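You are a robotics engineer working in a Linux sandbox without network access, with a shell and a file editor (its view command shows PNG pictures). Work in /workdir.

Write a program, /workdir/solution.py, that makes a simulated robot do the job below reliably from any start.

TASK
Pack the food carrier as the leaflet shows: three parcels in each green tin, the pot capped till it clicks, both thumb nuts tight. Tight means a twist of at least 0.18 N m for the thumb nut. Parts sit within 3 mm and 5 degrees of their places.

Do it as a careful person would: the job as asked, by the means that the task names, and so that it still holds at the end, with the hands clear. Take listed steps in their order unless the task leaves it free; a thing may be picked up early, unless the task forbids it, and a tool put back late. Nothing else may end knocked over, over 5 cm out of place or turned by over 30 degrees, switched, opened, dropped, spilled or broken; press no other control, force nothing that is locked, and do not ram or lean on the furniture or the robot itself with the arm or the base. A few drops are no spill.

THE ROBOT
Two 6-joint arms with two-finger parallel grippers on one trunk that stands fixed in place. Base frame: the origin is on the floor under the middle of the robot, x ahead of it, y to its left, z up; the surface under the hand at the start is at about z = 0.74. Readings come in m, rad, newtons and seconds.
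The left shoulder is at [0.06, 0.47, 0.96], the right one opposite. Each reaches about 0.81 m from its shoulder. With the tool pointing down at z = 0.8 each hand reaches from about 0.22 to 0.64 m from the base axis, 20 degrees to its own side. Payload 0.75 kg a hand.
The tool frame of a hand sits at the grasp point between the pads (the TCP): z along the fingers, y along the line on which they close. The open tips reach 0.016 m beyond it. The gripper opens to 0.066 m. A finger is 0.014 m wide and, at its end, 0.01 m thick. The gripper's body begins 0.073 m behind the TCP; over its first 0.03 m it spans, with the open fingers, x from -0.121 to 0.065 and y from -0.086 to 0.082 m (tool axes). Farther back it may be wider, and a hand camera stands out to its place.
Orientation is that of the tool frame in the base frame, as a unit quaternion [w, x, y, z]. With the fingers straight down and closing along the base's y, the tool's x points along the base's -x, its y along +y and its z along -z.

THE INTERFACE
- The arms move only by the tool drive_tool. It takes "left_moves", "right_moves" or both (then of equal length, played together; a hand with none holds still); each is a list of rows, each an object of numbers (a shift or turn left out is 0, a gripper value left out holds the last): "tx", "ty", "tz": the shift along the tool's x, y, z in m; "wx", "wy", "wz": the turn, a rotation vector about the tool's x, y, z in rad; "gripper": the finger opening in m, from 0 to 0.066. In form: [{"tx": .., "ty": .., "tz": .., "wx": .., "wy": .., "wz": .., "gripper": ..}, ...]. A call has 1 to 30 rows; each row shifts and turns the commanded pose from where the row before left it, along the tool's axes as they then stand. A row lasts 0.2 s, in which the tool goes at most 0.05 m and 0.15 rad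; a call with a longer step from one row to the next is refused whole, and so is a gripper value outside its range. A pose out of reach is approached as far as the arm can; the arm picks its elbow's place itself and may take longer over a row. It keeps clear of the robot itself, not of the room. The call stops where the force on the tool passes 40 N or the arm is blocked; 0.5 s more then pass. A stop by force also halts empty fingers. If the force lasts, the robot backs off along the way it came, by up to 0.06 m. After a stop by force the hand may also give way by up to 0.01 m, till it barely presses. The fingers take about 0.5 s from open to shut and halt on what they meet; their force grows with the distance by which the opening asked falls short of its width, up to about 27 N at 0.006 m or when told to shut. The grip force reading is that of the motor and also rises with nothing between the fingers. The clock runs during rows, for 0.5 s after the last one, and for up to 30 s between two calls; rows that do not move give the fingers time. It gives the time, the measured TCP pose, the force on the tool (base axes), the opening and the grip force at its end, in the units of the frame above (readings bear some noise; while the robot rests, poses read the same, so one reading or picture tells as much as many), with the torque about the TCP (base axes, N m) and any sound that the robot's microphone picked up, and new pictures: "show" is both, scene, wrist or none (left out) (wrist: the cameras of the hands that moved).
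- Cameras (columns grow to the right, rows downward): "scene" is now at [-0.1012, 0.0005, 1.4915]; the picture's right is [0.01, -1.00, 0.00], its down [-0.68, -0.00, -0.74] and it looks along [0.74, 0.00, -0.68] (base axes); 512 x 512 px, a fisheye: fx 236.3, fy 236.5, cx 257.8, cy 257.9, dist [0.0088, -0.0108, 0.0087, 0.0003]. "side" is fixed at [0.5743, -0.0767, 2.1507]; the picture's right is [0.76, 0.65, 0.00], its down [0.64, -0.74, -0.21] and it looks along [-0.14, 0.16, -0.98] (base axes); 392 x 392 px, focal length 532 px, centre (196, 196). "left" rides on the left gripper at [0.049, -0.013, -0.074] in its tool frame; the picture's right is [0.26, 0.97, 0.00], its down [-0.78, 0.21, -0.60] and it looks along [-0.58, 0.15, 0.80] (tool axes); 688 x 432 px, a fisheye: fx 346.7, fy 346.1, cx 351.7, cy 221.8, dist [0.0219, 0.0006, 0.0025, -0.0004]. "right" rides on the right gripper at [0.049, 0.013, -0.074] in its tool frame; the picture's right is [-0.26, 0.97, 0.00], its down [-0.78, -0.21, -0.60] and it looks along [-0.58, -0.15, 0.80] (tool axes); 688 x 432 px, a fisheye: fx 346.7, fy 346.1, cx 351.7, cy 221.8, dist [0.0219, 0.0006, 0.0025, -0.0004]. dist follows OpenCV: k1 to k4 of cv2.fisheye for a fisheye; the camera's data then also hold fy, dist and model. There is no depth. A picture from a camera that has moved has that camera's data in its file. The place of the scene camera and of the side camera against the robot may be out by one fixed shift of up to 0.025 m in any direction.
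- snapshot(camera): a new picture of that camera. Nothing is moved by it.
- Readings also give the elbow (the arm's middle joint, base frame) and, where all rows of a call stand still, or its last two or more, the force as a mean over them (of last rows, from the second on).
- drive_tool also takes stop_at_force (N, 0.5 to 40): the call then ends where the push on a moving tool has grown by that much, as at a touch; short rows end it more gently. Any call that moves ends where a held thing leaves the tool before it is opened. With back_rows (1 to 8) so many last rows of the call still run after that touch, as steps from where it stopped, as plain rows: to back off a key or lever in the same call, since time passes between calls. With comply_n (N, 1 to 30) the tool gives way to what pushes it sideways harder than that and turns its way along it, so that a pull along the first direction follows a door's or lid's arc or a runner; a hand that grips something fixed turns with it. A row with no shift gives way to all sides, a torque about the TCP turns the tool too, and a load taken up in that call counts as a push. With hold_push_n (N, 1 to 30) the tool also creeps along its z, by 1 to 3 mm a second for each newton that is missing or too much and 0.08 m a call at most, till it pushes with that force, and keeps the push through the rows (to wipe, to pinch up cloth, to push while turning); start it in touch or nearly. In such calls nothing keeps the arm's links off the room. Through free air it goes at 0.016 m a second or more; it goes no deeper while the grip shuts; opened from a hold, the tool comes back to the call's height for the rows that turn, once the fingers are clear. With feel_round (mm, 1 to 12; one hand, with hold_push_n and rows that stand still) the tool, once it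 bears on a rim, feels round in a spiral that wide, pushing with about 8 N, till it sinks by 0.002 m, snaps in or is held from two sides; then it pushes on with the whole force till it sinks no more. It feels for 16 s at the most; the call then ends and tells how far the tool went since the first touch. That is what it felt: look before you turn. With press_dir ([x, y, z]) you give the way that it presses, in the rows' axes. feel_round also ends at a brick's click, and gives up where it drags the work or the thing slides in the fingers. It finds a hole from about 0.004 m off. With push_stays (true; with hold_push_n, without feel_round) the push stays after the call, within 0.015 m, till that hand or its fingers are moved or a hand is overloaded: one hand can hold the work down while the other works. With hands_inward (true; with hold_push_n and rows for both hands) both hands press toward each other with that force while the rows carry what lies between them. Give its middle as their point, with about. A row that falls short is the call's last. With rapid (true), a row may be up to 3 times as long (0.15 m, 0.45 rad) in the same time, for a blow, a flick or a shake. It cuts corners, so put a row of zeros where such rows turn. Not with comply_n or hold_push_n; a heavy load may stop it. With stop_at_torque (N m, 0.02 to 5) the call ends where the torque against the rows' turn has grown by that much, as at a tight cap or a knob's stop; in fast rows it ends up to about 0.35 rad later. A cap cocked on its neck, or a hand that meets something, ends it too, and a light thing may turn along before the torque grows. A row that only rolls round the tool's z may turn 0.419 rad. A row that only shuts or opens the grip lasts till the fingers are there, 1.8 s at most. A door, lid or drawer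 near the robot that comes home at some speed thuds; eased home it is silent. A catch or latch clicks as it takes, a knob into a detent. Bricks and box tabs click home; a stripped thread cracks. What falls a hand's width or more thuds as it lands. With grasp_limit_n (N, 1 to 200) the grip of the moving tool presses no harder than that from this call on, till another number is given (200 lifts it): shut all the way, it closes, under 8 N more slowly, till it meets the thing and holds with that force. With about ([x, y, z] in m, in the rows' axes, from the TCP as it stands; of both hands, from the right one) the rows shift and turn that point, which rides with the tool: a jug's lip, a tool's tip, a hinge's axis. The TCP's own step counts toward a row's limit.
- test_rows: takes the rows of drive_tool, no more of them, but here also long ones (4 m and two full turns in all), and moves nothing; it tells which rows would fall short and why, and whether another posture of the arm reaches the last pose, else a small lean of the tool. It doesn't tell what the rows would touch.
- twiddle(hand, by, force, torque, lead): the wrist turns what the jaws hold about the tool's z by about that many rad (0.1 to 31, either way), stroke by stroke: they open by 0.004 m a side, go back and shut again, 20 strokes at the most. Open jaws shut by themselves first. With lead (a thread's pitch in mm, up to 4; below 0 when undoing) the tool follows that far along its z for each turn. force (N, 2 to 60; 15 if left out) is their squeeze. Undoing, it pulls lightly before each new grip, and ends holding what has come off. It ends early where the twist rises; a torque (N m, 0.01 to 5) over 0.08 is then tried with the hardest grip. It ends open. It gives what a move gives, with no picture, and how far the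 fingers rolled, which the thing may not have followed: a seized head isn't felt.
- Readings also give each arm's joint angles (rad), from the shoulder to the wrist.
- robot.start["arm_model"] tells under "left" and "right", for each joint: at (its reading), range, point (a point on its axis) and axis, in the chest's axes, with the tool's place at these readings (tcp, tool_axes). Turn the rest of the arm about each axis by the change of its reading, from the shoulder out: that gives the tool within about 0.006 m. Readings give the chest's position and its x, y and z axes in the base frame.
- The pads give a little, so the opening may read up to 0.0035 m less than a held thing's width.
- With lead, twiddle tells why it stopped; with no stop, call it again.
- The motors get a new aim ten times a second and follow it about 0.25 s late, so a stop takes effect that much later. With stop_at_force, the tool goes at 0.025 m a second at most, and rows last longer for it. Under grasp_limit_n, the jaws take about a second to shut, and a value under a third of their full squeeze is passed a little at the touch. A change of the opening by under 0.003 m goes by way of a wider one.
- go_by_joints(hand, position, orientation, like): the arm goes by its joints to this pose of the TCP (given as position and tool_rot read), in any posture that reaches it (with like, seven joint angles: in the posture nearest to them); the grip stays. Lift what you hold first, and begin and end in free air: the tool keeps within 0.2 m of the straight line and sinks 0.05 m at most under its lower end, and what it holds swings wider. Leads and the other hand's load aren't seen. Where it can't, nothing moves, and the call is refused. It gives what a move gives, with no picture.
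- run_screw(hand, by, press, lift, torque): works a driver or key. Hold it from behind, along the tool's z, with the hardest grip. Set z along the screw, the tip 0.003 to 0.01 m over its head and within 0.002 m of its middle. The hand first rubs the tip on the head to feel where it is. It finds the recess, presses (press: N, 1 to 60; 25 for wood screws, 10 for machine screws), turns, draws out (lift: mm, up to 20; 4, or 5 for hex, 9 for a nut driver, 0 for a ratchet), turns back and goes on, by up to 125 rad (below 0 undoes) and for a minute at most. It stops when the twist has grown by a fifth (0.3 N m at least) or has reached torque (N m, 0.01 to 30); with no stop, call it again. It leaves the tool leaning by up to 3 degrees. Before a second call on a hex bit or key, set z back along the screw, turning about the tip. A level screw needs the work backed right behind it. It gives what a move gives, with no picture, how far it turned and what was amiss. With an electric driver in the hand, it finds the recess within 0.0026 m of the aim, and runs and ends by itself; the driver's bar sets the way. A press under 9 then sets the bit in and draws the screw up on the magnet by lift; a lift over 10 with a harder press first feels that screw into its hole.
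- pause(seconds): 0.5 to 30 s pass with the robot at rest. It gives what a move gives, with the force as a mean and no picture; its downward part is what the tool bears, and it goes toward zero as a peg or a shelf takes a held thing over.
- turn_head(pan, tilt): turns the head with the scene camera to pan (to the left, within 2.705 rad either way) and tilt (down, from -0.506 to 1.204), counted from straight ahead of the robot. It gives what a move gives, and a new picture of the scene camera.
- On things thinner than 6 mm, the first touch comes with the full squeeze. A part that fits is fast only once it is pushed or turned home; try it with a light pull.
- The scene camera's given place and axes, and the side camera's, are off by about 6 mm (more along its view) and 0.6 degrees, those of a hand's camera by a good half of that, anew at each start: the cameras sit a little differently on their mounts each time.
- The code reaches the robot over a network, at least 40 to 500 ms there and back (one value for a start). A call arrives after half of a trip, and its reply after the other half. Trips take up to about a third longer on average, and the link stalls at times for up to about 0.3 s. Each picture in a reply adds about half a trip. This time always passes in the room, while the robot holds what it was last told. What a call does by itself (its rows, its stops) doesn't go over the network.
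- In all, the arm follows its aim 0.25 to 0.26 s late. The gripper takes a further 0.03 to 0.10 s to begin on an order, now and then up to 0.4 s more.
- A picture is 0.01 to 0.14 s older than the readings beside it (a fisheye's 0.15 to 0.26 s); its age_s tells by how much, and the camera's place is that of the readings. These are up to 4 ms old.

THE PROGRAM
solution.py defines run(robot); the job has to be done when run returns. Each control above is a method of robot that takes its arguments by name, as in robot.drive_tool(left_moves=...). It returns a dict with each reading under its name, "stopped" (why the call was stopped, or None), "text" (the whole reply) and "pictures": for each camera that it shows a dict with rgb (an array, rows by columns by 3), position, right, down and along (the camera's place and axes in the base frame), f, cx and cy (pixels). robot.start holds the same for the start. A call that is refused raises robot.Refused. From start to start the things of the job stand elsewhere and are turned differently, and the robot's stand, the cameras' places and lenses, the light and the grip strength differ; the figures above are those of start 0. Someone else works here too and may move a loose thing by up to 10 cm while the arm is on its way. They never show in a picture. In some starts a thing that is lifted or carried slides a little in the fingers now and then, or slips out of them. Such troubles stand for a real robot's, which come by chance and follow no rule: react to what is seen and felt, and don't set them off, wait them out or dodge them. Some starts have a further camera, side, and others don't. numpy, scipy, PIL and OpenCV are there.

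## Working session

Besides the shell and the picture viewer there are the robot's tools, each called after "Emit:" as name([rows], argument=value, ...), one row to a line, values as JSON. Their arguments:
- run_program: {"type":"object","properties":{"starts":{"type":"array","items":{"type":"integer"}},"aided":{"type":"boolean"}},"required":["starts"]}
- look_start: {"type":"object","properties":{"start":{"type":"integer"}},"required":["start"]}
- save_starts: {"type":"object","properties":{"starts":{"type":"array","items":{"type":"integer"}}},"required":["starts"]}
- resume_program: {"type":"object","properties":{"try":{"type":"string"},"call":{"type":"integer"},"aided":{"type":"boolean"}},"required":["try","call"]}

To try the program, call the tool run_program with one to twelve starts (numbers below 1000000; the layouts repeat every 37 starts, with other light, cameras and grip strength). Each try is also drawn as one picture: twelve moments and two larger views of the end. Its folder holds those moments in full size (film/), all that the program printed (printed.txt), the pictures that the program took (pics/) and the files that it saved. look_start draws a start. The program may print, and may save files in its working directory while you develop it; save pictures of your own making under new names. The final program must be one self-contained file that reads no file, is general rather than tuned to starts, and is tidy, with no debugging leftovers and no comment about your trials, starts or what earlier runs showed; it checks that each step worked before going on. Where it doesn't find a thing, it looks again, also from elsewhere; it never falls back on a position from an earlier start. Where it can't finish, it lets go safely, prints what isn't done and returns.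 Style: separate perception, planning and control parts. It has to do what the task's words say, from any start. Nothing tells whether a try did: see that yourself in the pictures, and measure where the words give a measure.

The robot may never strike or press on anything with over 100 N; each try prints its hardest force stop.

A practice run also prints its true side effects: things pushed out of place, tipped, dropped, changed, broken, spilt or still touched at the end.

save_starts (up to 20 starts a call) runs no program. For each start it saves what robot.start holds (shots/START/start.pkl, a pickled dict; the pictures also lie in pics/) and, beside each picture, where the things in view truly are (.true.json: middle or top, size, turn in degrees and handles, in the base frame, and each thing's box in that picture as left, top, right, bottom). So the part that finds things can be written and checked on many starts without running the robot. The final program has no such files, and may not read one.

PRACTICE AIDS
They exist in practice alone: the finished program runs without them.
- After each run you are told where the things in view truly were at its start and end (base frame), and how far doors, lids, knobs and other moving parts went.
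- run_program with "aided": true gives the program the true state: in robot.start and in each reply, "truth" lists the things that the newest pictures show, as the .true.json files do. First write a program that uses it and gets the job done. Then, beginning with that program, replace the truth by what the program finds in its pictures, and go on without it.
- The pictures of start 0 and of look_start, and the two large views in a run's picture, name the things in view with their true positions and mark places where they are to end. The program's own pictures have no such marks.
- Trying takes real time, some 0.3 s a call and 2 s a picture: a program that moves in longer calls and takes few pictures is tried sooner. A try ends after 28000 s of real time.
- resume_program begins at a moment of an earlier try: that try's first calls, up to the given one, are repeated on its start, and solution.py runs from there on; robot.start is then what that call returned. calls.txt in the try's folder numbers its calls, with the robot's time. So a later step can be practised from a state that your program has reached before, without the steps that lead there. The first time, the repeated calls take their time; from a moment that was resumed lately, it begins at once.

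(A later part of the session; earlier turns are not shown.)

```bash
cd /workdir && cat src/n_handle2.py src/n_job.py; cat dev/hooks.py dev/layouts.py
```

```text
# ======================================================================================
# Control: turning a nut
# ======================================================================================

class Spanner:
    """Turns a nut that stands on its rod, by strokes of the wrist alone. The fingertips stay above the lid."""

    SWING, MOST_STROKES = 2.6, 14
    LIGHT_GRIP, FIRM_GRIP = 20, 28
    SNUG, TIGHT = 0.12, 0.21

    def __init__(self, hands, nut):
        self.hands, self.arm, self.nut, self.frame = hands, hands.arm, nut, hands.scene.frame

    @property
    def height(self):
        return self.nut.position[2] - self.frame.position[2]

    @property
    def grip_point(self):
        return np.r_[self.nut.position[:2], self.frame.position[2] + max(self.height + 5 * MM, OVER_LID_Z)]

    def find_nut(self):
        self.hands.confirm(self.nut, self.arm.look(), spread_of(2, 1.5, 0.2, 1))
        note_thing('nut', self.nut, self.height * 1e3)  #dev

    def approach(self):
        def above(height):
            return tool_down(self.grip_point + UP * (FINGERTIP_Z + height), outward)

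        outward = self.hands.reach.outward(self.nut.position)
        self.hands.travel(above(25 * MM), opening=38 * MM)
        self.find_nut()
        self.hands.settle(above(20 * MM), 1.5 * MM)
        self.hands.lower(above(0.5 * MM))
        self.arm.relax()

    def centre(self):
        off = self.grip_point - apply(self.arm.pose, (0, 0, FINGERTIP_Z))
        if np.linalg.norm(off) > 0.7 * MM:
            self.arm.trim(0.8 * off)

    def wind(self, angle=SWING):
        """Brings the open fingers round to where a stroke begins."""
        self.arm.grip(32 * MM)
        self.centre()
        self.arm.roll_to(angle)
        self.hands.check()
        self.find_nut()
        self.centre()

    def stroke(self, angle, force, step, **options):
        """Grips and turns. Returns whether a stop on torque has ended the turn."""
        arm = self.arm
        arm.grip(0.0, grasp_limit_n=force)
        if arm.opening < HANDLING[NUT].widths[0]:
            raise Trouble('the fingers missed the thumb nut')
        arm.roll_to(max(arm.aim[5] - angle, -self.SWING), step, **options)
        note('   j6', float(arm.joints[5] / DEG), 'tq', float(arm.twist * 1e3), 'sq', arm.squeeze, truths('thumb nut', 'carrier frame', 'carrier lid'))  #dev
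        if 'torque' in (arm.stopped or ''):
            return True
        self.hands.check()
        return False

    def run_down(self, height):
        """Turns the nut down to this height over the frame's foot. Returns whether it has got snug before that."""
        stops = 0
        for _ in range(self.MOST_STROKES):
            self.wind()
            angle = 2 * np.pi * (self.height - height) / THREAD_PITCH
            is_snug = stops == 2 or (stops == 1 and self.height < NUT_SEAT_Z + 0.5 * MM)
            if is_snug or angle < 1.5:
                return is_snug
            stops = stops + 1 if self.stroke(angle, self.LIGHT_GRIP, 0.2, stop_at_torque=self.SNUG) else 0
        raise Trouble('the thumb nut does not go down')

    def ease_off(self):
        self.wind(-np.pi / 4)
        self.stroke(-np.pi, self.FIRM_GRIP, 0.2)

    def tighten(self):
        """Turns till the twist is reached twice running. The wrist springs back after a stop, so a plain stroke comes last."""
        stops = 0
        for _ in range(self.MOST_STROKES // 2):
            self.wind()
            if stops == 2:
                return self.stroke(0.9, self.FIRM_GRIP, 0.07)
            stops = stops + 1 if self.stroke(1.7, self.FIRM_GRIP, 0.07, stop_at_torque=self.TIGHT) else 0
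        raise Trouble('the thumb nut does not get tight')

    def leave(self):
        self.arm.hold_still()
        self.hands.let_go()
        self.arm.roll_to(0.0)


# ======================================================================================
# The job
# ======================================================================================

@dataclass
class Seat:
    """The place of a part on another one."""
    kind: Kind
    base: Thing
    place: np.ndarray

    def poses(self, lift=0.0):
        return np.array([raised(self.base.pose @ self.place @ upright(0, 0, 0, yaw), lift) for yaw in HANDLING[self.kind].turns])

    def nearest(self, thing):
        return min(self.poses(), key=lambda seated: abs(difference(thing.pose, seated)[5]))

    def has(self, thing, shift, lift, angle):
        """Whether a thing is here, to within so much across, in height and in its turn."""
        step = difference(thing.pose, self.nearest(thing))
        turned = np.linalg.norm(step[3:]) if HANDLING[self.kind].turns == BOTH_WAYS else tilt_of(thing.pose)
        return np.linalg.norm(step[:2]) < shift and abs(step[2]) < lift and turned < angle


class Job:
    """The leaflet's steps. Each one checks its result, and can begin anew from whatever a mishap has left."""

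    TRIES = 7

    def __init__(self, robot):
        self.scene = Scene()
        self.hands = Hands(robot, self.scene)
        self.part, self.clicks_before_cap = None, 0
        self.done = 0  #dev

    def next_part(self, kind):
        middle = self.scene.frame.position if self.scene.carrier else np.array([0.35, 0.25, TABLE_Z])
        if not any(thing.kind is kind for thing in self.scene.loose):
            self.scene.loose.append(self.hands.search(kind, middle))
        self.part = min((thing for thing in self.scene.loose if thing.kind is kind), key=lambda thing: flat_distance(thing.position, middle))
        return self.part

    def bring(self, thing, seat, lift, height, opening, steepest=np.pi):
        """Fetches a part and holds it this high over its seat. Returns the place that it will be let go in."""
        room = Room(self.scene.ground, self.scene.tiers if thing.kind not in ROUND_PARTS else [self.scene.frame], seat.base.position)
        goal = self.hands.fetch(thing, self.hands.planner.placings(thing.kind, seat.poses(lift), room, opening, steepest))
        self.hands.travel(raised(goal @ self.hands.grip, height))
        return inverse(seat.base.pose) @ goal

    def aim(self, seat, place, height, tolerance):
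        """Looks at the held part and at the carrier below it, and lines them up at this height."""
        hands = self.hands
        if self.scene.has_moved(hands.measure_held()):
            raise Trouble('the carrier is not where it was')
        note_thing('base', seat.base)  #dev
        above = raised(seat.base.pose @ place @ hands.grip, height)
        if np.linalg.norm(difference(above, hands.arm.pose)[3:]) > 12 * DEG:
            raise Trouble(f'the {seat.kind.name} has turned in the fingers')
        hands.move(above, pace=0.25)
        hands.settle(above, tolerance)

    def review(self, thing, seat, spread):
        """Looks where a part has ended."""
        thing.pose = seat.nearest(thing)
        picture = self.hands.inspect()
        if not refit(picture, [thing], spread):
            raise Trouble(f'the {thing.kind.name} is not in its place')
        if thing.kind in ROUND_PARTS:
            self.scene.follow_rods(picture)
        note_thing('packed', thing, md(difference(thing.pose, seat.nearest(thing))))  #dev

    def accept(self, thing, seat, *tolerances):
        if not seat.has(thing, *tolerances):
            raise Trouble(f'the {thing.kind.name} does not sit right')
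        self.scene.pack(thing)

    def take_frame(self):
        if not self.scene.carrier:
            self.scene.pack(self.next_part(FRAME))
        self.hands.inspect()

    def thread(self, seat, place, touch):
        """Lowers the held part's ears over the rods' tips, which they meet at this height, circling wider at each try."""
        hands, shares = self.hands, np.linspace(0, 1, 25)[1:]
        for radius in np.arange(4) * MM:
            self.aim(seat, place, touch + 10 * MM, 0.9 * MM)
            seated, grip = seat.base.pose @ place, hands.grip
            hands.move(raised(seated @ grip, touch + 2 * MM), pace=0.2)
            circling = heading(4 * np.pi * shares) * radius * np.minimum(1, 4 * np.minimum(shares, 1 - shares))[:, None]
            hands.arm.follow([shifted(seated @ grip, shift + UP * (touch + 2 * MM - 9 * MM * share)) for share, shift in zip(shares, circling)], pace=0.05)
            hands.check()
            hands.measure_held()
            sunk = seated[2, 3] + touch - apply(hands.held.pose, RODS)[:, 2]
            note('threaded', radius * 1e3, md(difference(inverse(hands.grip), inverse(grip))), sunk * 1e3)  #dev
            if sunk.min() > 3 * MM and np.linalg.norm(difference(inverse(hands.grip), inverse(grip))[3:5]) < 2 * DEG:
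                return
            hands.move(raised(seated @ grip, touch + 14 * MM), pace=0.3)
        raise Trouble(f'the {seat.kind.name} does not go over the rods')

    def stack(self, kind):
        hands, frame, z = self.hands, self.scene.frame, self.scene.next_tier_height
        thing, seat, tolerances = self.next_part(kind), Seat(kind, frame, pose(UP * z)), (3 * MM, 3 * MM, 4 * DEG)
        if not seat.has(thing, *tolerances):
            touch = S.rod_z - z - (0 if kind is LID else S.ear_z - 6 * MM)
            place = self.bring(thing, seat, 0, touch + (20 if kind is LID else 32) * MM, 20 * MM)
            self.aim(seat, place, touch + 12 * MM, 2 * MM)
            self.thread(seat, place, touch)
            hands.move(raised(frame.pose @ place @ hands.grip, 8 * MM), pace=0.5)
            hands.arm.rebase()
            hands.move(raised(frame.pose @ place @ hands.grip, 0.5 * MM), pace=0.2)
            hands.let_go(16 * MM)
            self.review(thing, seat, spread_of(2, 1, 0.5, 2))
        self.accept(thing, seat, *tolerances)

    def lay_parcel(self, lane):
        """Beside the wall the fingers have no room at the floor, so there the parcel is let go a little higher."""
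        hands, tin = self.hands, self.scene.tiers[-1]
        thing, seat = self.next_part(PARCEL), Seat(PARCEL, tin, pose((0, lane * LANE_PITCH, TIN_FLOOR_Z)))
        if not seat.has(thing, 15 * MM, 10 * MM, 25 * DEG):
            drop = 12.5 * MM if lane else 6 * MM if len(self.scene.tiers) == 2 else 3 * MM
            place = self.bring(thing, seat, drop, 45 * MM - drop, 32 * MM)
            self.aim(seat, place, 12 * MM, 2 * MM)
            self.aim(seat, place, 8 * MM, 1 * MM)
            hands.lower(tin.pose @ place @ hands.grip)
            hands.let_go(4 * MM)
            self.review(thing, seat, spread_of(3, 0.3, 0.3, 4))
        checkpoint('laid', self)  #dev
        for _ in range(4):
            if seat.has(thing, 2.2 * MM, 3 * MM, 3.5 * DEG):
                break
            self.straighten(thing, seat)
        self.accept(thing, seat, 2.7 * MM, 3 * MM, 4.5 * DEG)

    def straighten(self, parcel, seat):
        """Slides a parcel into its place: by its middle, or if it lies askew, by the end that is farther off."""
        seated = seat.nearest(parcel)
        askew = abs(difference(parcel.pose, seated)[5]) > 3 * DEG
        spots = np.array([(x, 0, PARCEL.height) for x in ((-18 * MM, 18 * MM) if askew else (0,))])
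        points, shifts = apply(parcel.pose, spots), (apply(seated, spots) - apply(parcel.pose, spots)) * (1, 1, 0)
        worst = np.linalg.norm(shifts, axis=1).argmax()
        self.hands.use('left')
        self.hands.slide(parcel, points[worst], shifts[worst])
        self.review(parcel, seat, spread_of(3, 0.3, 0.3, 4))

    def seat_pot(self):
        hands, tin = self.hands, self.scene.tiers[-1]
        thing, seat, tolerances = self.next_part(POT), Seat(POT, tin, pose(UP * TIN_FLOOR_Z)), (2.5 * MM, 3.5 * MM, 4 * DEG)
        if not seat.has(thing, *tolerances):
            place = self.bring(thing, seat, 0.5 * MM, 45 * MM, 57 * MM, 21 * DEG)
            self.aim(seat, place, 18 * MM, 2 * MM)
            self.aim(seat, place, 14 * MM, 0.9 * MM)
            hands.move(tin.pose @ place @ hands.grip, pace=0.2)
            hands.let_go(10 * MM)
            self.review(thing, seat, spread_of(3, 2, 1, 1))
        self.accept(thing, seat, *tolerances)
        self.clicks_before_cap = hands.arms['left'].clicks

    def cap_pot(self):
        def has_clicked():
            return hands.arms['left'].clicks > self.clicks_before_cap

        hands, pot = self.hands, self.scene.carrier[-1]
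        thing, seat = self.next_part(CAP), Seat(CAP, pot, pose(UP * CAP_SEAT_Z))
        if not seat.has(thing, 3 * MM, 6 * MM, 8 * DEG) and not has_clicked():
            place = self.bring(thing, seat, 0, 40 * MM, 64 * MM, 21 * DEG)
            self.aim(seat, place, 20 * MM, 2 * MM)
            self.aim(seat, place, 16 * MM, 0.9 * MM)
            hands.move(raised(pot.pose @ place @ hands.grip, 3 * MM), pace=0.15)
            hands.let_go(10 * MM)
            self.review(thing, seat, spread_of(3, 3, 3, 1))
        if not has_clicked():
            if not seat.has(thing, 4 * MM, 8 * MM, 12 * DEG):
                raise Trouble('the cap lies askew on the pot')
            hands.use('left')
            hands.press(thing, apply(thing.pose, UP * CAP.height))
            self.review(thing, seat, spread_of(3, 3, 1, 1))
        if not has_clicked():
            raise Trouble('the cap did not click')
        self.scene.pack(thing)

    def start_nut(self, rod, height):
        """Puts a nut on a rod and turns it down to this height, or to just short of the lid."""
        hands, frame = self.hands, self.scene.frame
        thing, seat = self.next_part(NUT), Seat(NUT, frame, pose(rod + UP * NUT_START_Z))
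        if seat.has(thing, 6 * MM, 9 * MM, 10 * DEG):
            hands.use('left')
            spanner = Spanner(hands, thing)
            spanner.approach()
        else:
            place = self.bring(thing, seat, 0, 41 * MM, 36 * MM, 1 * DEG)
            self.aim(seat, place, 38 * MM, 2 * MM)
            self.aim(seat, place, 11 * MM, 0.7 * MM)
            hands.move(raised(frame.pose @ place @ hands.grip, -1.5 * MM), pace=0.1)
            hands.measure_held()
            if not seat.has(thing, 2.5 * MM, 2.5 * MM, 6 * DEG):
                raise Trouble('the thumb nut did not go onto its rod')
            spanner, hands.held = Spanner(hands, thing), None
            hands.arm.relax()
            spanner.stroke(np.pi, spanner.LIGHT_GRIP, 0.3, stop_at_torque=spanner.SNUG)
        if spanner.run_down(height):
            spanner.ease_off()
        spanner.leave()
        thing.pose = frame.pose @ pose(rod + UP * spanner.height)
        self.scene.pack(thing)

    def tighten(self, rod):
        hands, frame = self.hands, self.scene.frame
        hands.inspect()
        thing = min((thing for thing in self.scene.carrier if thing.kind is NUT), key=lambda nut: flat_distance(nut.position, apply(frame.pose, rod)))
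        thing.pose = at_height(frame.pose @ pose(rod), thing.position[2])
        spanner = Spanner(hands, thing)
        spanner.approach()
        spanner.run_down(ALL_THE_WAY)
        spanner.tighten()
        if spanner.height > NUT_SEAT_Z + 2.5 * MM:
            raise Trouble('the thumb nut binds above the lid')
        spanner.leave()

    def steps(self):
        """Both nuts are brought close to the lid before either is tightened: held down by one ear only, it would tip."""
        do = functools.partial
        parcels = [(f'a parcel in its {name} lane', do(self.lay_parcel, lane)) for name, lane in (('middle', 0), ('second', -1), ('third', 1))]
        return [('finding the frame', self.take_frame),
                ('the first green tin', do(self.stack, GREEN_TIN)), *parcels,
                ('the second green tin', do(self.stack, GREEN_TIN)), *parcels,
                ('the yellow tin', do(self.stack, SAUCE_TIN)), ('the pot', self.seat_pot), ('the cap', self.cap_pot), ('the lid', do(self.stack, LID)),
                ('the first thumb nut', do(self.start_nut, RODS[0], NUT_SEAT_Z + 1.4 * MM)), ('a look at the carrier', self.hands.inspect),
                ('the second thumb nut', do(self.start_nut, RODS[1], ALL_THE_WAY)),
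                ('tightening the first nut', do(self.tighten, RODS[0])), ('tightening the second nut', do(self.tighten, RODS[1]))]

    def recover(self):
        """Frees the hand, and finds the carrier and the part in work anew."""
        at_carrier = self.scene.carrier and flat_distance(self.hands.arm.pose[:3, 3], self.scene.frame.position) < 0.15
        self.hands.come_free()
        if self.part in self.scene.loose:
            self.hands.find_again(self.part)
        if at_carrier:
            self.hands.inspect()

    def attempt(self, step):
        for tried in range(1, self.TRIES + 1):
            try:
                if tried > 1:
                    self.recover()
                return step()
            except Trouble as trouble:
                note('TROUBLE', trouble)  #dev
                if tried == self.TRIES:
                    raise

    def work(self):
        steps = self.steps()
        del steps[:self.done]  #dev
        try:
            if not self.scene.ground:
                self.attempt(self.hands.survey)
            while steps:
                checkpoint(f'step {self.done}', self)  #dev
                self.attempt(steps[0][1])
                del steps[0]
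                self.done += 1  #dev
            print('The carrier is packed: the cap has clicked and both thumb nuts are tight.')
        except (Trouble, Missing) as trouble:
            print(f'Stopped, since {trouble}. Not done: {", ".join(name for name, _ in steps)}.')
            with contextlib.suppress(Trouble):
                self.hands.come_free()
        with contextlib.suppress(Trouble):
            self.hands.park()


def run(robot):
    Job(robot).work()

# ---- development hooks
import pickle, io, base64, zlib, time, traceback
np.set_printoptions(precision=1,suppress=True,linewidth=220)
class Dev: robot=None; lines=[]; pictures=[]; base=0; saves={}; t0=0
class Logged:
    def __init__(s,robot): s._r=robot; s.start=robot.start; s.Refused=robot.Refused; s.log=[('start',{},robot.start)]
    def __getattr__(s,name):
        f=getattr(s._r,name)
        def g(**kw):
            r=f(**kw); s.log.append((name,kw,{k:v for k,v in r.items() if k!='pictures'})); return r
        return g
def calls(): return Dev.base+len(Dev.robot.log)-1 if Dev.robot else 0
def note(*a): Dev.lines.append(f'{calls():3d} '+' '.join(f'{x:.2f}' if isinstance(x,float) else str(x) for x in a))
def md(d): return np.asarray(d)/([MM]*3+[DEG]*3)
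def note_move(a):
    extra=[l[:200] for l in odd_lines(a.text) if not l.startswith('stop')]
    note(' ',a.name[0],'p',a.pose[:3,3]*1e3,'e',md(difference(a.pose,a.aimed)),'F',a.force,'w',a.opening*1e3,a.stopped or '',*extra)
def note_picture(p): p.i=calls(); p.marks=[]; p.state=[]; Dev.pictures.append(p)
def note_fit(*sightings):
    for s in sightings:
        if getattr(s.picture,'state',None) is not None and s.thing: s.picture.state.append((s.thing.kind.name,s.thing.pose.copy()))
        if hasattr(s.picture,'marks'): s.picture.marks.append((s.picture.project(apply(s.placed,s.points)),(s.weights>0.25)&(np.abs(s.misses())<1.5),s.visible))
def truth_of(kind,near):
    names={'carrier frame':FRAME,'ribbed tin':GREEN_TIN,'sauce tin':SAUCE_TIN,'carrier lid':LID,'steamed leaf parcel':PARCEL,'chilli paste pot':POT,'pot cap':CAP,'thumb nut':NUT}
    T=[r['truth'] for n,k,r in Dev.robot.log if r.get('truth')]
    c=[t for t in (T[-1] if T else []) if names.get(t['name']) is kind and np.linalg.norm(np.subtract(t['centre'],near))<0.09]
    return min(c,key=lambda t:np.linalg.norm(np.subtract(t['centre'],near))) if c else None
def note_thing(tag,th,*more):
    c=apply(th.pose,(0,0,th.kind.height/2)); t=truth_of(th.kind,c)
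    e='' if t is None else f"err {(c-t['centre'])*1e3} yaw {wrapped(yaw_of(th.pose)/DEG-t['yaw'],180):.1f} truetilt {t['tilt']}"
    note(tag,th.kind.name,th.position*1e3,f'yaw {yaw_of(th.pose)/DEG:.1f} tilt {tilt_of(th.pose)/DEG:.1f}',e,*more)
class Saver(pickle.Pickler):
    def persistent_id(s,o):
        if isinstance(o,type) and globals().get(o.__name__) is o and o.__module__==Dev.__module__: return ('g',o.__name__)
        if isinstance(o,Kind): return ('k',o.name)
        if isinstance(o,Logged): return ('r','')
        if isinstance(o,Picture): return ('n','')
    def reducer_override(s,o):
        if type(o).__module__==Dev.__module__ and not isinstance(o,type) and hasattr(o,'__dict__'): return object.__new__,(type(o),),o.__dict__
        return NotImplemented
class Loader(pickle.Unpickler):
    def persistent_load(s,p): return {'g':lambda:globals()[p[1]],'k':lambda:[k for k in KINDS if k.name==p[1]][0],'r':lambda:Dev.robot,'n':lambda:None}[p[0]]()
def frozen(o):
    b=io.BytesIO(); Saver(b).dump(o); return b.getvalue()
def thawed(b): return Loader(io.BytesIO(b)).load()
def checkpoint(name,job):
    Dev.saves[calls()]=(name,frozen(job)); note('== checkpoint',name,'t',Dev.robot.log[-1][2].get('time_s',''),'cpu',time.process_time()-Dev.t0)
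def dump():
    open('notes.txt','w').write('\n'.join(Dev.lines)+'\n')
    pics=[dict(i=p.i,h='left' if p.camera.chain.shoulder[1]>0 else 'right',jpg=cv2.imencode('.png',p.rgb)[1].tobytes(),joints=p.joints,opening=p.opening,marks=p.marks,state=p.state,white=p.white) for p in Dev.pictures]
    pickle.dump(dict(pics=pics,saves=Dev.saves,log=[(n,k,{a:b for a,b in r.items() if a!='pictures'}) for n,k,r in Dev.robot.log],base=Dev.base),open('log.pkl','wb'))
real_run=globals().get('run')
def run(robot):
    Dev.robot=Logged(robot); Dev.t0=time.process_time()
    try: (globals().get('body') or real_run)(Dev.robot)
    except Exception: note(traceback.format_exc()); print(calls(),[l for l in Dev.lines if 'checkpoint' in l][-1:],traceback.format_exc().splitlines()[-1])
    finally: dump()
def odd_lines(text):
    import re
    return [l for l in text.split('\n') if not re.match(r'(left|right)_(pos|tool|force|wrist|grip|finger|joint|elbow|mean)|time_s|chest|head pan|.*joints allow',l)]
def truths(*names):
    T=[r['truth'] for n,k,r in Dev.robot.log if r.get('truth')]
    return ' '.join(f"{t['name'][-3:]}{[round(x*1e3) for x in t['centre']]}y{t['yaw']:.0f}t{t['tilt']}" for t in (T[-1] if T else []) if t['name'] in names and t['centre'][2]>0.8)
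# plans the whole job on the true layouts
exec(open('/workdir/dev/env.py').read())
import json,re
names={'carrier frame':FRAME,'ribbed tin':GREEN_TIN,'sauce tin':SAUCE_TIN,'carrier lid':LID,'steamed leaf parcel':PARCEL,'chilli paste pot':POT,'pot cap':CAP,'thumb nut':NUT}
D=run_data('23_9')
def layout(s):
    T={}
    for f in glob.glob(f'/workdir/shots/{s}/pics/*.true.json'):
        d=json.load(open(f)); d=d if isinstance(d,list) else d.get('things',d)
        for t in d: T[(t['name'],tuple(np.round(t['centre'],3)))]=t
    job=job_at(D,60); sc=job.scene; sc.carrier=[]
    sc.loose=[Thing(names[t['name']],upright(*t['centre'][:2],t['centre'][2]-names[t['name']].height/2,t['yaw']*DEG)) for t in T.values() if t['name'] in names]
    for t in sc.loose: t.pose=at_height(t.pose,TABLE_Z+(4*MM if t.position[2]>0.742 and t.kind not in ROUND_PARTS else 0))
    fr=[t for t in sc.loose if t.kind is FRAME][0]; lid=[t for t in sc.loose if t.kind is LID][0]; yel=[t for t in sc.loose if t.kind is SAUCE_TIN][0]
    tray=[t for t in T.values() if t['name']=='parcel tray']; g=sc.ground
    g.tray=upright(*tray[0]['centre'][:2],TABLE_Z,np.pi/2) if tray else upright(*(fr.position[:2]+(0.02,-0.24)),TABLE_Z,np.pi/2)
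    g.leaflet=upright(max(lid.position[0],yel.position[0])+0.072,g.tray[1,3]+0.2,TABLE_Z)
    g.bare=((g.spots[...,0]>g.tray[0,3]-0.11)&(g.spots[...,1]>g.tray[1,3]-0.42)&(g.spots[...,1]<fr.position[1]+0.36))*1.0
    g.flat=g._flat_ground(sc.loose); sc.pack(fr)
    return job
def plan(job,kind,seat,lift,opening,steepest=np.pi):
    h=job.hands; sc=job.scene; thing=job.next_part(kind); t0=time.time()
    room=Room(sc.ground,sc.tiers if kind not in ROUND_PARTS else [sc.frame],seat.base.position)
    pl=h.planner.placings(kind,seat.poses(lift),room,opening,steepest); out=''
    for k in range(5):
        trs=h.planner.transfers(thing,pl,h.room(thing,thing.position),h.free_spots(thing))
        if not trs or h.planner.is_far(thing):
            pull=h.planner.pull(thing,h.room(thing,thing.position),sc.ground)
            if pull: out+=f'PULL{pull[0][0]}{np.linalg.norm(pull[1])*1e3:.0f}^'+f"{tilt_of(h.planner.touch(pull[0],thing.position+UP*0.017,h.room(thing))[1])/DEG:.0f}"; thing.pose=shifted(thing.pose,pull[1]); continue
        if not trs: out+=f'NONE{thing.position[:2]*1e3}y{yaw_of(thing.pose)/DEG:.0f}'; break
        t=trs[0]; out+=f"{t.arm[0] if t.is_relay else 'D'}{t.cost:.0f}"+('!' if t.cost>15 else '')+(f'^{tilt_of(t.grip)/DEG:.0f}' if tilt_of(t.grip)>29*DEG else '')
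        if not t.is_relay: break
        thing.pose=t.goal
    else: out+='LOOP'
    thing.pose=seat.poses()[0]; sc.pack(thing); job.slow=max(getattr(job,'slow',0),time.time()-t0)
    return kind.name[:3]+':'+out
def whole(job):
    sc=job.scene; o=[]
    for n in range(2):
        o.append(plan(job,GREEN_TIN,Seat(GREEN_TIN,sc.frame,pose(UP*sc.next_tier_height)),0,20*MM))
        for lane in (0,-1,1): o.append(plan(job,PARCEL,Seat(PARCEL,sc.tiers[-1],pose((0,lane*LANE_PITCH,TIN_FLOOR_Z))),12.5*MM if lane else 6*MM if n==0 else 3*MM,32*MM))
    o.append(plan(job,SAUCE_TIN,Seat(SAUCE_TIN,sc.frame,pose(UP*sc.next_tier_height)),0,20*MM))
    o.append(plan(job,POT,Seat(POT,sc.tiers[-1],pose(UP*TIN_FLOOR_Z)),0.5*MM,57*MM,21*DEG))
    o.append(plan(job,CAP,Seat(CAP,sc.carrier[-1],pose(UP*CAP_SEAT_Z)),0,64*MM,21*DEG))
    o.append(plan(job,LID,Seat(LID,sc.frame,pose(UP*sc.next_tier_height)),0,20*MM))
    for side in (-1,1): o.append(plan(job,NUT,Seat(NUT,sc.frame,pose((side*S.rod_x,0,NUT_START_Z))),0,36*MM,1*DEG))
    return o
for s in map(int,sys.argv[1:]):
    job=layout(s); o=whole(job); print(s,f'{job.slow:.0f}s',' '.join(x for x in o if re.search('NONE|LOOP|!|\\^',x)),flush=True)
```

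```bash
cd /workdir && cat src/c_pictures.py src/d_outlines.py src/e_fit.py
```

```text
# ======================================================================================
# Perception: pictures
# ======================================================================================

class Lens:
    """A fisheye lens."""

    def __init__(self, data):
        self.focal = np.array([data['f'], data.get('fy', data['f'])])
        self.centre = np.array([data['cx'], data['cy']])
        self.dist = np.array(data['dist'], float)
        self.size = np.array(data['rgb'].shape[1::-1])

    @property
    def all_rays(self):
        coarse = self.rays(np.stack(np.meshgrid(*(np.arange(3.5, n, 8) for n in self.size)), -1))
        return cv2.resize(coarse, tuple(self.size))

    def stretch(self, angle):
        (k1, k2, k3, k4), square = self.dist, angle * angle
        return 1 + square * (k1 + square * (k2 + square * (k3 + square * k4)))

    def pixels(self, points):
        radius = np.hypot(points[..., 0], points[..., 1]) + 1e-12
        angle = np.minimum(np.arctan2(radius, points[..., 2]), 1.6)
        return self.centre + self.focal * points[..., :2] * (angle * self.stretch(angle) / radius)[..., None]

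    def rays(self, pixels):
        flat = (pixels - self.centre) / self.focal
        radius = angle = np.linalg.norm(flat, axis=-1, keepdims=True) + 1e-12
        for _ in range(5):
            angle = radius / self.stretch(angle)
        return np.concatenate([flat * np.sin(angle) / radius, np.cos(angle)], -1)


class HandCamera:
    """The camera on one hand, with all that has to be learnt before its pictures can be measured."""

    def __init__(self, chain, data, joints):
        self.chain, self.lens = chain, Lens(data)
        axes = Rotation.from_matrix(np.array([data['right'], data['down'], data['along']]).T).as_matrix()
        self.mount = Estimate(inverse(chain.forward(joints)[0]) @ pose(data['position'], axes), [3 * MM] * 3 + [0.35 * DEG] * 3)
        self.table_colours = []


class Picture:
    """A hand camera's picture, in colours balanced so that the table is a neutral grey of 1."""

    CHANNELS = {'bright': (1 / 3, 1 / 3, 1 / 3), 'dark': (-1 / 3, -1 / 3, -1 / 3), 'navy': (0, -1, 1), 'not navy': (0, 1, -1),
                'leaf': (0.6, 0.4, -1), 'brass': (0.7, 0.35, -1), 'brassy': (0.7, 0.35, -1), 'red': (1, -1.5, 0.5), 'not blue': (0, 0, -1)}

    def __init__(self, camera, rgb, joints, opening):
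        self.camera, self.lens, self.joints, self.opening = camera, camera.lens, joints, opening
        self.wobble = Estimate(pose(), [0.25 * MM] * 3 + [0.05 * DEG] * 3)
        self._arm_state = (None, None)
        self.rgb = np.ascontiguousarray(rgb)
        self.white = self._table_colour()
        self.blocked = self._black_things()

    def _table_colour(self):
        """The exposure comes from this picture, the colour cast from all of this camera's."""
        grid = np.stack(np.meshgrid(*(np.arange(0, n, 6) for n in self.lens.size)), -1).reshape(-1, 2)
        spots, colours = self.on_plane(grid, TABLE_Z), self.rgb[grid[:, 1], grid[:, 0]] + 1.0
        likely = (spots[:, 0] > 0.2) & (spots[:, 0] < 0.7) & (np.abs(spots[:, 1]) < 0.6)
        likely &= (colours.min(1) > 55) & (colours.max(1) < 1.45 * colours.min(1))
        known = self.camera.table_colours
        if likely.sum() > 300:
            logs = np.log(colours[likely])
            mode = np.median(logs, 0)
            for _ in range(4):
                off = logs - mode
                closeness = np.exp(-off.var(1) / 0.03 ** 2 - (off.mean(1) / 0.25) ** 2)
                mode = closeness @ logs / closeness.sum()
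            known.append(np.exp(mode))
            usual = np.median(known, 0)
            return usual * np.clip(np.exp(mode).mean() / usual.mean(), 0.75, 1.3)
        return np.median(known, 0) if known else np.full(3, 128.0)

    def _black_things(self):
        """Where the fingers hide what lies behind them."""
        colour = self.colours(1.5)
        top, low = colour.max(2), colour.min(2)
        rays = self.lens.all_rays @ self.camera.mount.pose[:3, :3].T
        black = ((top < 0.5) & (top - low < 0.05 + 0.15 * top) & (rays[..., 0] < -0.39 * rays[..., 2])).astype(np.uint8)
        black = cv2.morphologyEx(black, cv2.MORPH_OPEN, np.ones((5, 5), np.uint8))
        black[[0, -1]] = black[:, [0, -1]] = 1
        return cv2.dilate(black, np.ones((7, 7), np.uint8)) > 0

    def colours(self, blur=0.7):
        return cv2.GaussianBlur(self.rgb.astype(np.float32), (0, 0), blur) / self.white.astype(np.float32)

    def arm_state(self):
        """The tool's true pose and the arm's Jacobian."""
        chain = self.camera.chain
        key = chain.offsets.angles.tobytes() + chain.base.pose.tobytes()
        if self._arm_state[0] != key:
            self._arm_state = (key, chain.true_forward(self.joints))
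        return self._arm_state[1]

    @property
    def tool(self):
        return nudged(self.arm_state()[0], self.wobble.error())

    @property
    def eye(self):
        return self.tool @ self.camera.mount.pose

    def project(self, points):
        return self.lens.pixels(apply(inverse(self.eye), points))

    def size_of(self, length, point):
        """How many pixels a length spans at this point."""
        return length * self.lens.focal[0] / np.linalg.norm(point - self.eye[:3, 3])

    def looks_down_on(self, point):
        way = point - self.eye[:3, 3]
        return np.hypot(way[0], way[1]) < -1.5 * way[2]

    def on_plane(self, pixels, z):
        eye = self.eye
        rays = self.lens.rays(np.asarray(pixels, float)) @ eye[:3, :3].T
        return eye[:3, 3] + rays * ((z - eye[2, 3]) / np.minimum(rays[..., 2:], -1e-3))

    def sample(self, pixels):
        """Balanced colours at these pixels, and whether each can be seen."""
        colours = cv2.remap(self.rgb, pixels.astype(np.float32), None, cv2.INTER_LINEAR) / self.white
        return np.minimum(colours, 255 / self.white.max()), self.clear(pixels)

    def hide(self, points):
        """Marks what lies behind the body that these points span as hidden."""
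        hull = cv2.convexHull(np.rint(self.project(points)).astype(np.int32))
        mask = cv2.fillConvexPoly(np.zeros(self.blocked.shape, np.uint8), hull, 1)
        self.blocked = self.blocked | (cv2.dilate(mask, np.ones((7, 7), np.uint8)) > 0)

    def clear(self, pixels):
        spots = np.clip(np.rint(pixels), 0, self.lens.size - 1).astype(int)
        return ~self.blocked[spots[..., 1], spots[..., 0]]


# ======================================================================================
# Perception: the outlines that the parts show to a camera
# ======================================================================================

@dataclass
class Curve:
    """An edge of a part. Seen from the camera, the channel is higher on the left of the tangents."""
    name: str
    points: np.ndarray
    tangents: np.ndarray
    channel: str
    contrast: float
    reach: float = 1.0

    def only(self, keep):
        return Curve(self.name, self.points[keep], self.tangents[keep], self.channel, self.contrast, self.reach)


def circle(radius, z, count, x=0.0):
    angles = (np.arange(count) + 0.5) * 2 * np.pi / count
    return heading(angles) * radius + (x, 0, z), heading(angles + np.pi / 2)


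def segment(start, end, count):
    return np.linspace(start, end, count), np.tile(unit(np.subtract(end, start)), (count, 1))


def joined(*pieces):
    return tuple(np.vstack(part) for part in zip(*pieces))


def flanks(points, tangents, radius, eye):
    """The two outlines of a tube: the one on its right, and the one on its left, which runs backward."""
    side = unit(np.cross(tangents, eye - points)) * radius
    return (points + side, tangents), (points - side, -tangents)


def silhouette(cloud, eye, count):
    """The outline of a convex body that is given by points on it."""
    ahead = unit(cloud.mean(0) - eye)
    right = unit(np.cross(ahead, (0.3, 1.0, 0.0)))
    rays = cloud - eye
    flat = rays @ np.array([right, np.cross(right, ahead)]).T / (rays @ ahead)[:, None]
    order = cv2.convexHull((flat * 1000).astype(np.float32), returnPoints=False)[:, 0]
    order = np.r_[order, order[0]]
    way = np.r_[0, np.cumsum(np.linalg.norm(np.diff(flat[order], axis=0), axis=1))]

    def along(shares):
        return np.stack([np.interp(shares % 1 * way[-1], way, cloud[order, c]) for c in range(3)], -1)

    shares = np.arange(count) / count
    return along(shares), unit(along(shares + 0.3 / count) - along(shares - 0.3 / count))


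def hidden_by_drum(points, eye, radius, top, x=0.0):
    """Whether an upright cylinder with this top stands between the points and the eye."""
    shares = np.clip((top - points[:, 2]) / (eye[2] - points[:, 2]), 0, 1)
    way = points[:, None] + (eye - points)[:, None] * (shares[:, None] * np.linspace(0.2, 1, 8))[..., None]
    return (np.hypot(way[..., 0] - x, way[..., 1]) < radius).any(1) & (shares > 0)


def rim_curves(eye, radius, z, thickness):
    """The two edges of a rolled navy rim, which the picture's blur widens."""
    outer, inner = flanks(*circle(radius, z, 90), np.hypot(thickness, 0.0035 * np.linalg.norm(eye)), eye)
    return [Curve('rim', *inner, 'navy', 0.12), Curve('rim outside', *outer, 'navy', 0.08, 2.5 * MM)]


def ear_curves(eye, z, rim_r, rim_z):
    curves = []
    for x in (-S.rod_x, S.rod_x):
        points, tangents = circle(S.hole_r, z, 14, x)
        for curve in (Curve('ear', *circle(S.ear_r, z, 28, x), 'bright', 0.1, 3 * MM), Curve('hole', points, -tangents, 'bright', 0.1, 2 * MM)):
            free = np.abs(curve.points[:, 0]) > S.rod_x - 5.5 * MM
            curves.append(curve.only(free & ~hidden_by_drum(curve.points, eye, rim_r + 1.5 * MM, rim_z)))
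    return curves


def tin_outline(eye):
    return rim_curves(eye, S.bead_r, S.bead_z, S.bead_t) + ear_curves(eye, S.ear_z, S.bead_r + S.bead_t, S.bead_z + S.bead_t)


def ribbed_tin_outline(eye):
    """Seen from the side, each rib shows a dark flank below its bright crest."""
    curves, side = tin_outline(eye), np.sign(eye[1])
    if abs(eye[1]) > 0.45 * eye[2]:
        for y in (-S.rib_y, S.rib_y):
            edge = y + side * S.rib_half
            curves.append(Curve('rib', *segment((50 * MM * side, edge, S.rib_z), (-50 * MM * side, edge, S.rib_z), 30), 'bright', 0.12, 3 * MM))
    return curves


def lid_outline(eye):
    bar = flanks(*segment((-25 * MM, 0, S.handle_z), (25 * MM, 0, S.handle_z), 25), S.handle_r, eye)
    return [*rim_curves(eye, S.lid_bead_r, S.lid_bead_z, S.lid_bead_t), Curve('handle', *joined(*bar), 'dark', 0.25),
            *ear_curves(eye, S.lid_ear_z, S.lid_bead_r + S.lid_bead_t, S.lid_bead_z + S.lid_bead_t)]


def frame_outline(eye):
    plate = Curve('rim', *circle(S.plate_r, S.plate_z, 90), 'bright', 0.1)
    curves = [plate.only(np.abs(plate.points[:, 1]) > S.tab_y + 3 * MM)]
    near, far, y, z = S.plate_r + 3 * MM, S.tab_x, S.tab_y, S.plate_z
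    tab = joined(segment((near, -y, z), (far - 2 * MM, -y, z), 7), segment((far, 2 * MM - y, z), (far, y - 2 * MM, z), 7),
                 segment((far - 2 * MM, y, z), (near, y, z), 7))
    for side in (-1, 1):
        curves.append(Curve('tab', *(part * (side, side, 1) for part in tab), 'bright', 0.1, 4 * MM))
        curves.append(Curve('tip', *circle(S.tip_r, S.rod_z, 14, side * S.rod_x), 'bright', 0.15, 2 * MM))
    return curves


def drum_outline(eye, radius, foot, top):
    return silhouette(np.vstack([circle(radius, z, 72)[0] for z in (foot, top)]), eye, 60)


def nut_outline(eye):
    """On the near side, the bright top also stands out against the darker flank."""
    top, (points, tangents) = Curve('top', *circle(S.nut_r, S.nut_z, 48), 'brass', 0.15, 2 * MM), circle(S.bore_r, S.nut_z, 16)
    flank_shows = dot(unit(top.points * (1, 1, 0)), unit(eye - top.points)) > 0.2
    return [Curve('rim', *drum_outline(eye, S.nut_r, S.nut_foot, S.nut_z), 'brassy', 0.2), top.only(flank_shows),
            Curve('bore', points, -tangents, 'bright', 0.2, 2 * MM)]


def cap_outline(eye):
    return [Curve('rim', *drum_outline(eye, S.cap_r, S.cap_foot, S.cap_z), 'red', 0.3)]


def pot_outline(eye):
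    """The inner edge of the pot's pale rim."""
    return [Curve('rim', *circle(S.mouth_r, S.pot_z, 60), 'not blue', 0.15)]


def parcel_outline(eye):
    """A parcel is a pillow: full in the middle, thinner at its ends."""
    along, angle = np.meshgrid(np.sin(np.linspace(-1, 1, 11) * np.pi / 2), (np.arange(16) + 0.5) * np.pi / 8)
    across = np.sign(np.cos(angle)) * (S.parcel_y - S.parcel_round) + S.parcel_round * np.cos(angle)
    cloud = np.stack([along * S.parcel_x, across, (S.parcel_z - S.parcel_slope * along ** 4) * (1 + np.sin(angle)) / 2], -1)
    return [Curve('rim', *silhouette(cloud.reshape(-1, 3), eye, 64), 'leaf', 0.16)]


# One finger's tip edge and the two edges that run back from it, in the tool's axes with y counted from the pad.
FINGER_EDGES = np.array([(13.9, 14.1, -12.0), (8.9, 0.1, 15.9), (-1.2, -0.1, 15.2), (-17.7, 4.4, -30.0)]) * MM


def finger_outline(opening):
    corners = FINGER_EDGES + (0, opening / 2, 0)
    points, tangents = joined(*(segment(a + (b - a) * margin, b - (b - a) * margin, 10)
                                for a, b, margin in zip(corners, corners[1:], (0.08, 0.22, 0.08))))
    mirror = np.array([1, -1, 1])
    return [Curve('finger', *joined((points, tangents), (points * mirror, -tangents * mirror)), 'dark', 0.25)]


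# ======================================================================================
# Perception: fitting outlines to pictures
# ======================================================================================

ON_TABLE = np.array([30 * MM, 30 * MM, 0.3 * MM, 0.1 * DEG, 0.1 * DEG, 30 * DEG])
ON_TABLE_OR_TRAY = np.array([30 * MM, 30 * MM, 3 * MM, 0.1 * DEG, 0.1 * DEG, 30 * DEG])
ROUGHLY_ON_TABLE = np.array([30 * MM, 30 * MM, 20 * MM, 4 * DEG, 4 * DEG, 30 * DEG])


class Thing(Estimate):
    """A part, and where it is believed to be."""

    def __init__(self, kind, expected, spread=ON_TABLE):
        super().__init__(expected, spread)
        self.kind = kind

    @property
    def position(self):
        return self.pose[:3, 3]

    def curves(self, picture, names=None):
        eye = apply(inverse(self.pose), picture.eye[:3, 3])
        return [c for c in self.kind.outline(eye) if len(c.points) and (names is None or c.name in names)]


class Group(Estimate):
    """Things that move as one, about a pivot."""

    def __init__(self, things, pivot, spread):
        super().__init__(pose(pivot), spread)
        self.members = [(thing, inverse(self.pose) @ thing.pose) for thing in things]

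    def move(self, step):
        super().move(step)
        for thing, offset in self.members:
            thing.pose = self.pose @ offset


def edge_profiles(picture, placed, curve, steps):
    """The fall of the curve's channel across it, at these steps along its normals in the picture."""
    spots = picture.project(apply(placed, curve.points))
    ahead = unit(picture.project(apply(placed, curve.points + curve.tangents * 0.1 * MM)) - spots)
    normals = ahead[:, ::-1] * (-1, 1)
    wide = np.r_[steps[0] - 1, steps[0] - 0.5, steps, steps[-1] + 0.5, steps[-1] + 1]
    colours, clear = picture.sample(spots[:, None] + normals[:, None] * wide[None, :, None])
    values = colours @ np.array(Picture.CHANNELS[curve.channel])
    if curve.channel in ('red', 'leaf', 'brassy'):
        values /= colours.mean(-1) + 0.15
    if curve.channel == 'leaf':
        values = np.maximum(values, 0)
    if curve.channel == 'dark':
        return spots, normals, (values[:, :-4] - values[:, 4:]) * (values[:, :-4] > -0.6) / (0.5 - values[:, :-4])
    return spots, normals, np.where(clear[:, 2:-2], values[:, :-4] - values[:, 4:], np.nan)


class Sighting:
    """The edges of a thing as one picture shows them. Without a thing, those of the camera's own fingers."""

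    EDGE_NOISE, EDGE_BIAS = 0.6, 0.3

    def __init__(self, picture, thing=None, names=None, group=None):
        self.picture, self.thing, self.names, self.group = picture, thing, names, group

    @property
    def placed(self):
        return self.thing.pose if self.thing else self.picture.tool

    def measure(self, reach):
        """Looks for each edge up to so many pixels from where it should be."""
        picture, placed = self.picture, self.placed
        curves = self.thing.curves(picture, self.names) if self.thing else finger_outline(picture.opening)
        found = []
        for group, curve in enumerate(curves):
            span = min(reach, max(2.0, picture.size_of(curve.reach, apply(placed, curve.points[0]))))
            steps = np.arange(-np.ceil(span) - 1, np.ceil(span) + 1.1, 0.5)
            spots, normals, falls = edge_profiles(picture, placed, curve, steps)
            rows, visible = np.arange(len(spots)), np.isfinite(falls[:, len(steps) // 2])
            best = 2 + np.argmax(np.nan_to_num(falls * (1 - 0.4 * (steps / (span + 1)) ** 2))[:, 2:-2], 1)
            around = np.stack([falls[rows, best + k] for k in (-2, 0, 2)])
            low, peak, high = np.nan_to_num(around)
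            good = np.isfinite(around).all(0) & (peak > curve.contrast / 2) & (peak >= low) & (peak >= high)
            offsets = steps[best] + np.clip((high - low) / (2 * (2 * peak - low - high) + 1e-9), -0.5, 0.5)
            weights = good * np.clip(peak / curve.contrast, 0, 1) ** 2
            found.append((curve.points, spots + normals * offsets[:, None], normals, weights, visible,
                          np.full(len(rows), group), np.full(len(rows), curve.name)))
        self.points, self.spots, self.normals, self.weights, self.visible, self.groups, self.labels = (np.concatenate(f) for f in zip(*found))

    def misses(self):
        """How many pixels each edge should lie outside of where it was seen."""
        return ((self.picture.project(apply(self.placed, self.points)) - self.spots) * self.normals).sum(1)

    def support(self, *names, within=1.5):
        """The share of these edges that fit, among all of them and among those in view."""
        chosen = np.isin(self.labels, names or ('rim',))
        fitting = (chosen & (self.weights > 0.25) & (np.abs(self.misses()) < within)).sum()
        return fitting / max(chosen.sum(), 1), fitting / max((chosen & self.visible).sum(), 1)

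    def quality(self):
        """The share of all edges that fit, with the close fits counting most."""
        return np.mean((self.weights > 0.25) * np.exp(-(self.misses() / 1.5) ** 2))

    def verdict(self):
        """1 if the picture shows the thing where it is believed to be, -1 if it shows that it isn't there, else 0."""
        self.measure(3)
        of_all, of_visible = self.support(within=2.0)
        if of_all > 0.4 and of_visible > 0.65:
            return 1
        return -1 if of_visible < 0.35 and self.visible[self.labels == 'rim'].mean() > 0.6 else 0

    def equations(self, tolerance):
        """The normal equations for a step of the thing; each curve may look a little fat or thin as a whole."""
        picture, placed = self.picture, self.placed
        points = apply(placed, self.points)
        pixels = picture.project(points[:, None] + np.eye(4, 3) * 1e-5)
        slopes = ((pixels[:, :3] - pixels[:, 3:]) * self.normals[:, None]).sum(2) / 1e-5
        misses = ((pixels[:, 3] - self.spots) * self.normals).sum(1)
        weights = self.weights / (1 + (misses / tolerance) ** 2) ** 2 / (self.EDGE_NOISE * max(1, tolerance / 2)) ** 2
        rows = np.c_[slopes, np.cross(points - placed[:3, 3], slopes), misses]
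        normal = rows.T @ (rows * weights[:, None])
        for group in np.unique(self.groups):
            share = weights * (self.groups == group)
            normal -= np.outer(share @ rows, share @ rows) / (share.sum() + self.EDGE_BIAS ** -2)
        return normal[:6, :6], normal[:6, 6]

    def links(self):
        """For each estimate that matters here, the step of the thing that would look like its own step."""
        picture, origin = self.picture, self.placed[:3, 3]
        tool, jacobian = picture.arm_state()

        def seen_from(pivot):
            matrix = -np.eye(6)
            matrix[:3, 3:] = np.cross(np.eye(3), origin - pivot)
            return matrix

        links = [(picture.camera.mount, seen_from(picture.eye[:3, 3]) @ np.kron(np.eye(2), tool[:3, :3]))]
        if self.thing:
            at_tool = seen_from(tool[:3, 3])
            chain = picture.camera.chain
            links += [(self.thing, np.eye(6)), (picture.wobble, at_tool), (chain.offsets, at_tool @ jacobian), (chain.base, seen_from(chain.shoulder))]
        if self.group:
            links.append((self.group, -seen_from(self.group.pose[:3, 3])))
        return links


def adjust(sightings, free, tolerance, rounds=3):
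    """Moves the free estimates so that the measured edges fit. Returns their remaining uncertainty."""
    place = {id(estimate): slice(6 * k, 6 * k + 6) for k, estimate in enumerate(free)}
    trust = np.concatenate([estimate.spread for estimate in free]) ** -2.0
    for _ in range(rounds):
        matrix, slope = np.diag(trust), trust * np.concatenate([estimate.error() for estimate in free])
        for sighting in sightings:
            normal, pull = sighting.equations(tolerance)
            links = [(place[id(estimate)], link) for estimate, link in sighting.links() if id(estimate) in place]
            for rows, left in links:
                slope[rows] += left.T @ pull
                for columns, right in links:
                    matrix[rows, columns] += left.T @ normal @ right
        step = -np.linalg.solve(matrix, slope)
        for estimate in free:
            estimate.move(step[place[id(estimate)]])
    return np.sqrt(np.diag(np.linalg.inv(matrix))).reshape(-1, 6)


def fit(sightings, free, reaches=(10, 5, 3, 3)):
    """Measures and adjusts in turn, looking less and less far."""
    for reach in reaches:
        for sighting in sightings:
            sighting.measure(reach)
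        doubt = adjust(sightings, free, max(1.2, reach * 0.6) if reach > 3 else 1.2)
    return doubt


def find_yaw(thing, pictures):
    """Turns a round thing to where its ears or tabs show best. Returns how well they stand out."""
    angles = np.arange(0, np.pi, 2 * DEG)
    scores, counts = np.zeros(len(angles)), np.zeros(len(angles))
    for picture in pictures:
        eye = picture.eye[:3, 3]
        for k, angle in enumerate(angles):
            placed = thing.pose @ upright(0, 0, 0, angle)
            curves = [c for c in thing.kind.outline(apply(inverse(placed), eye)) if c.name in thing.kind.yaw_marks]
            merged = Curve('', *joined(*((c.points, c.tangents) for c in curves)), 'bright', 0.1)
            falls = edge_profiles(picture, placed, merged, np.arange(-1, 1.1, 0.5))[2].mean(1)
            scores[k] += np.nansum(np.tanh(falls / merged.contrast))
            counts[k] += np.isfinite(falls).sum()
    scores /= counts + 20
    thing.pose = thing.expected = thing.pose @ upright(0, 0, 0, angles[np.argmax(scores)])
    return scores.max()
```

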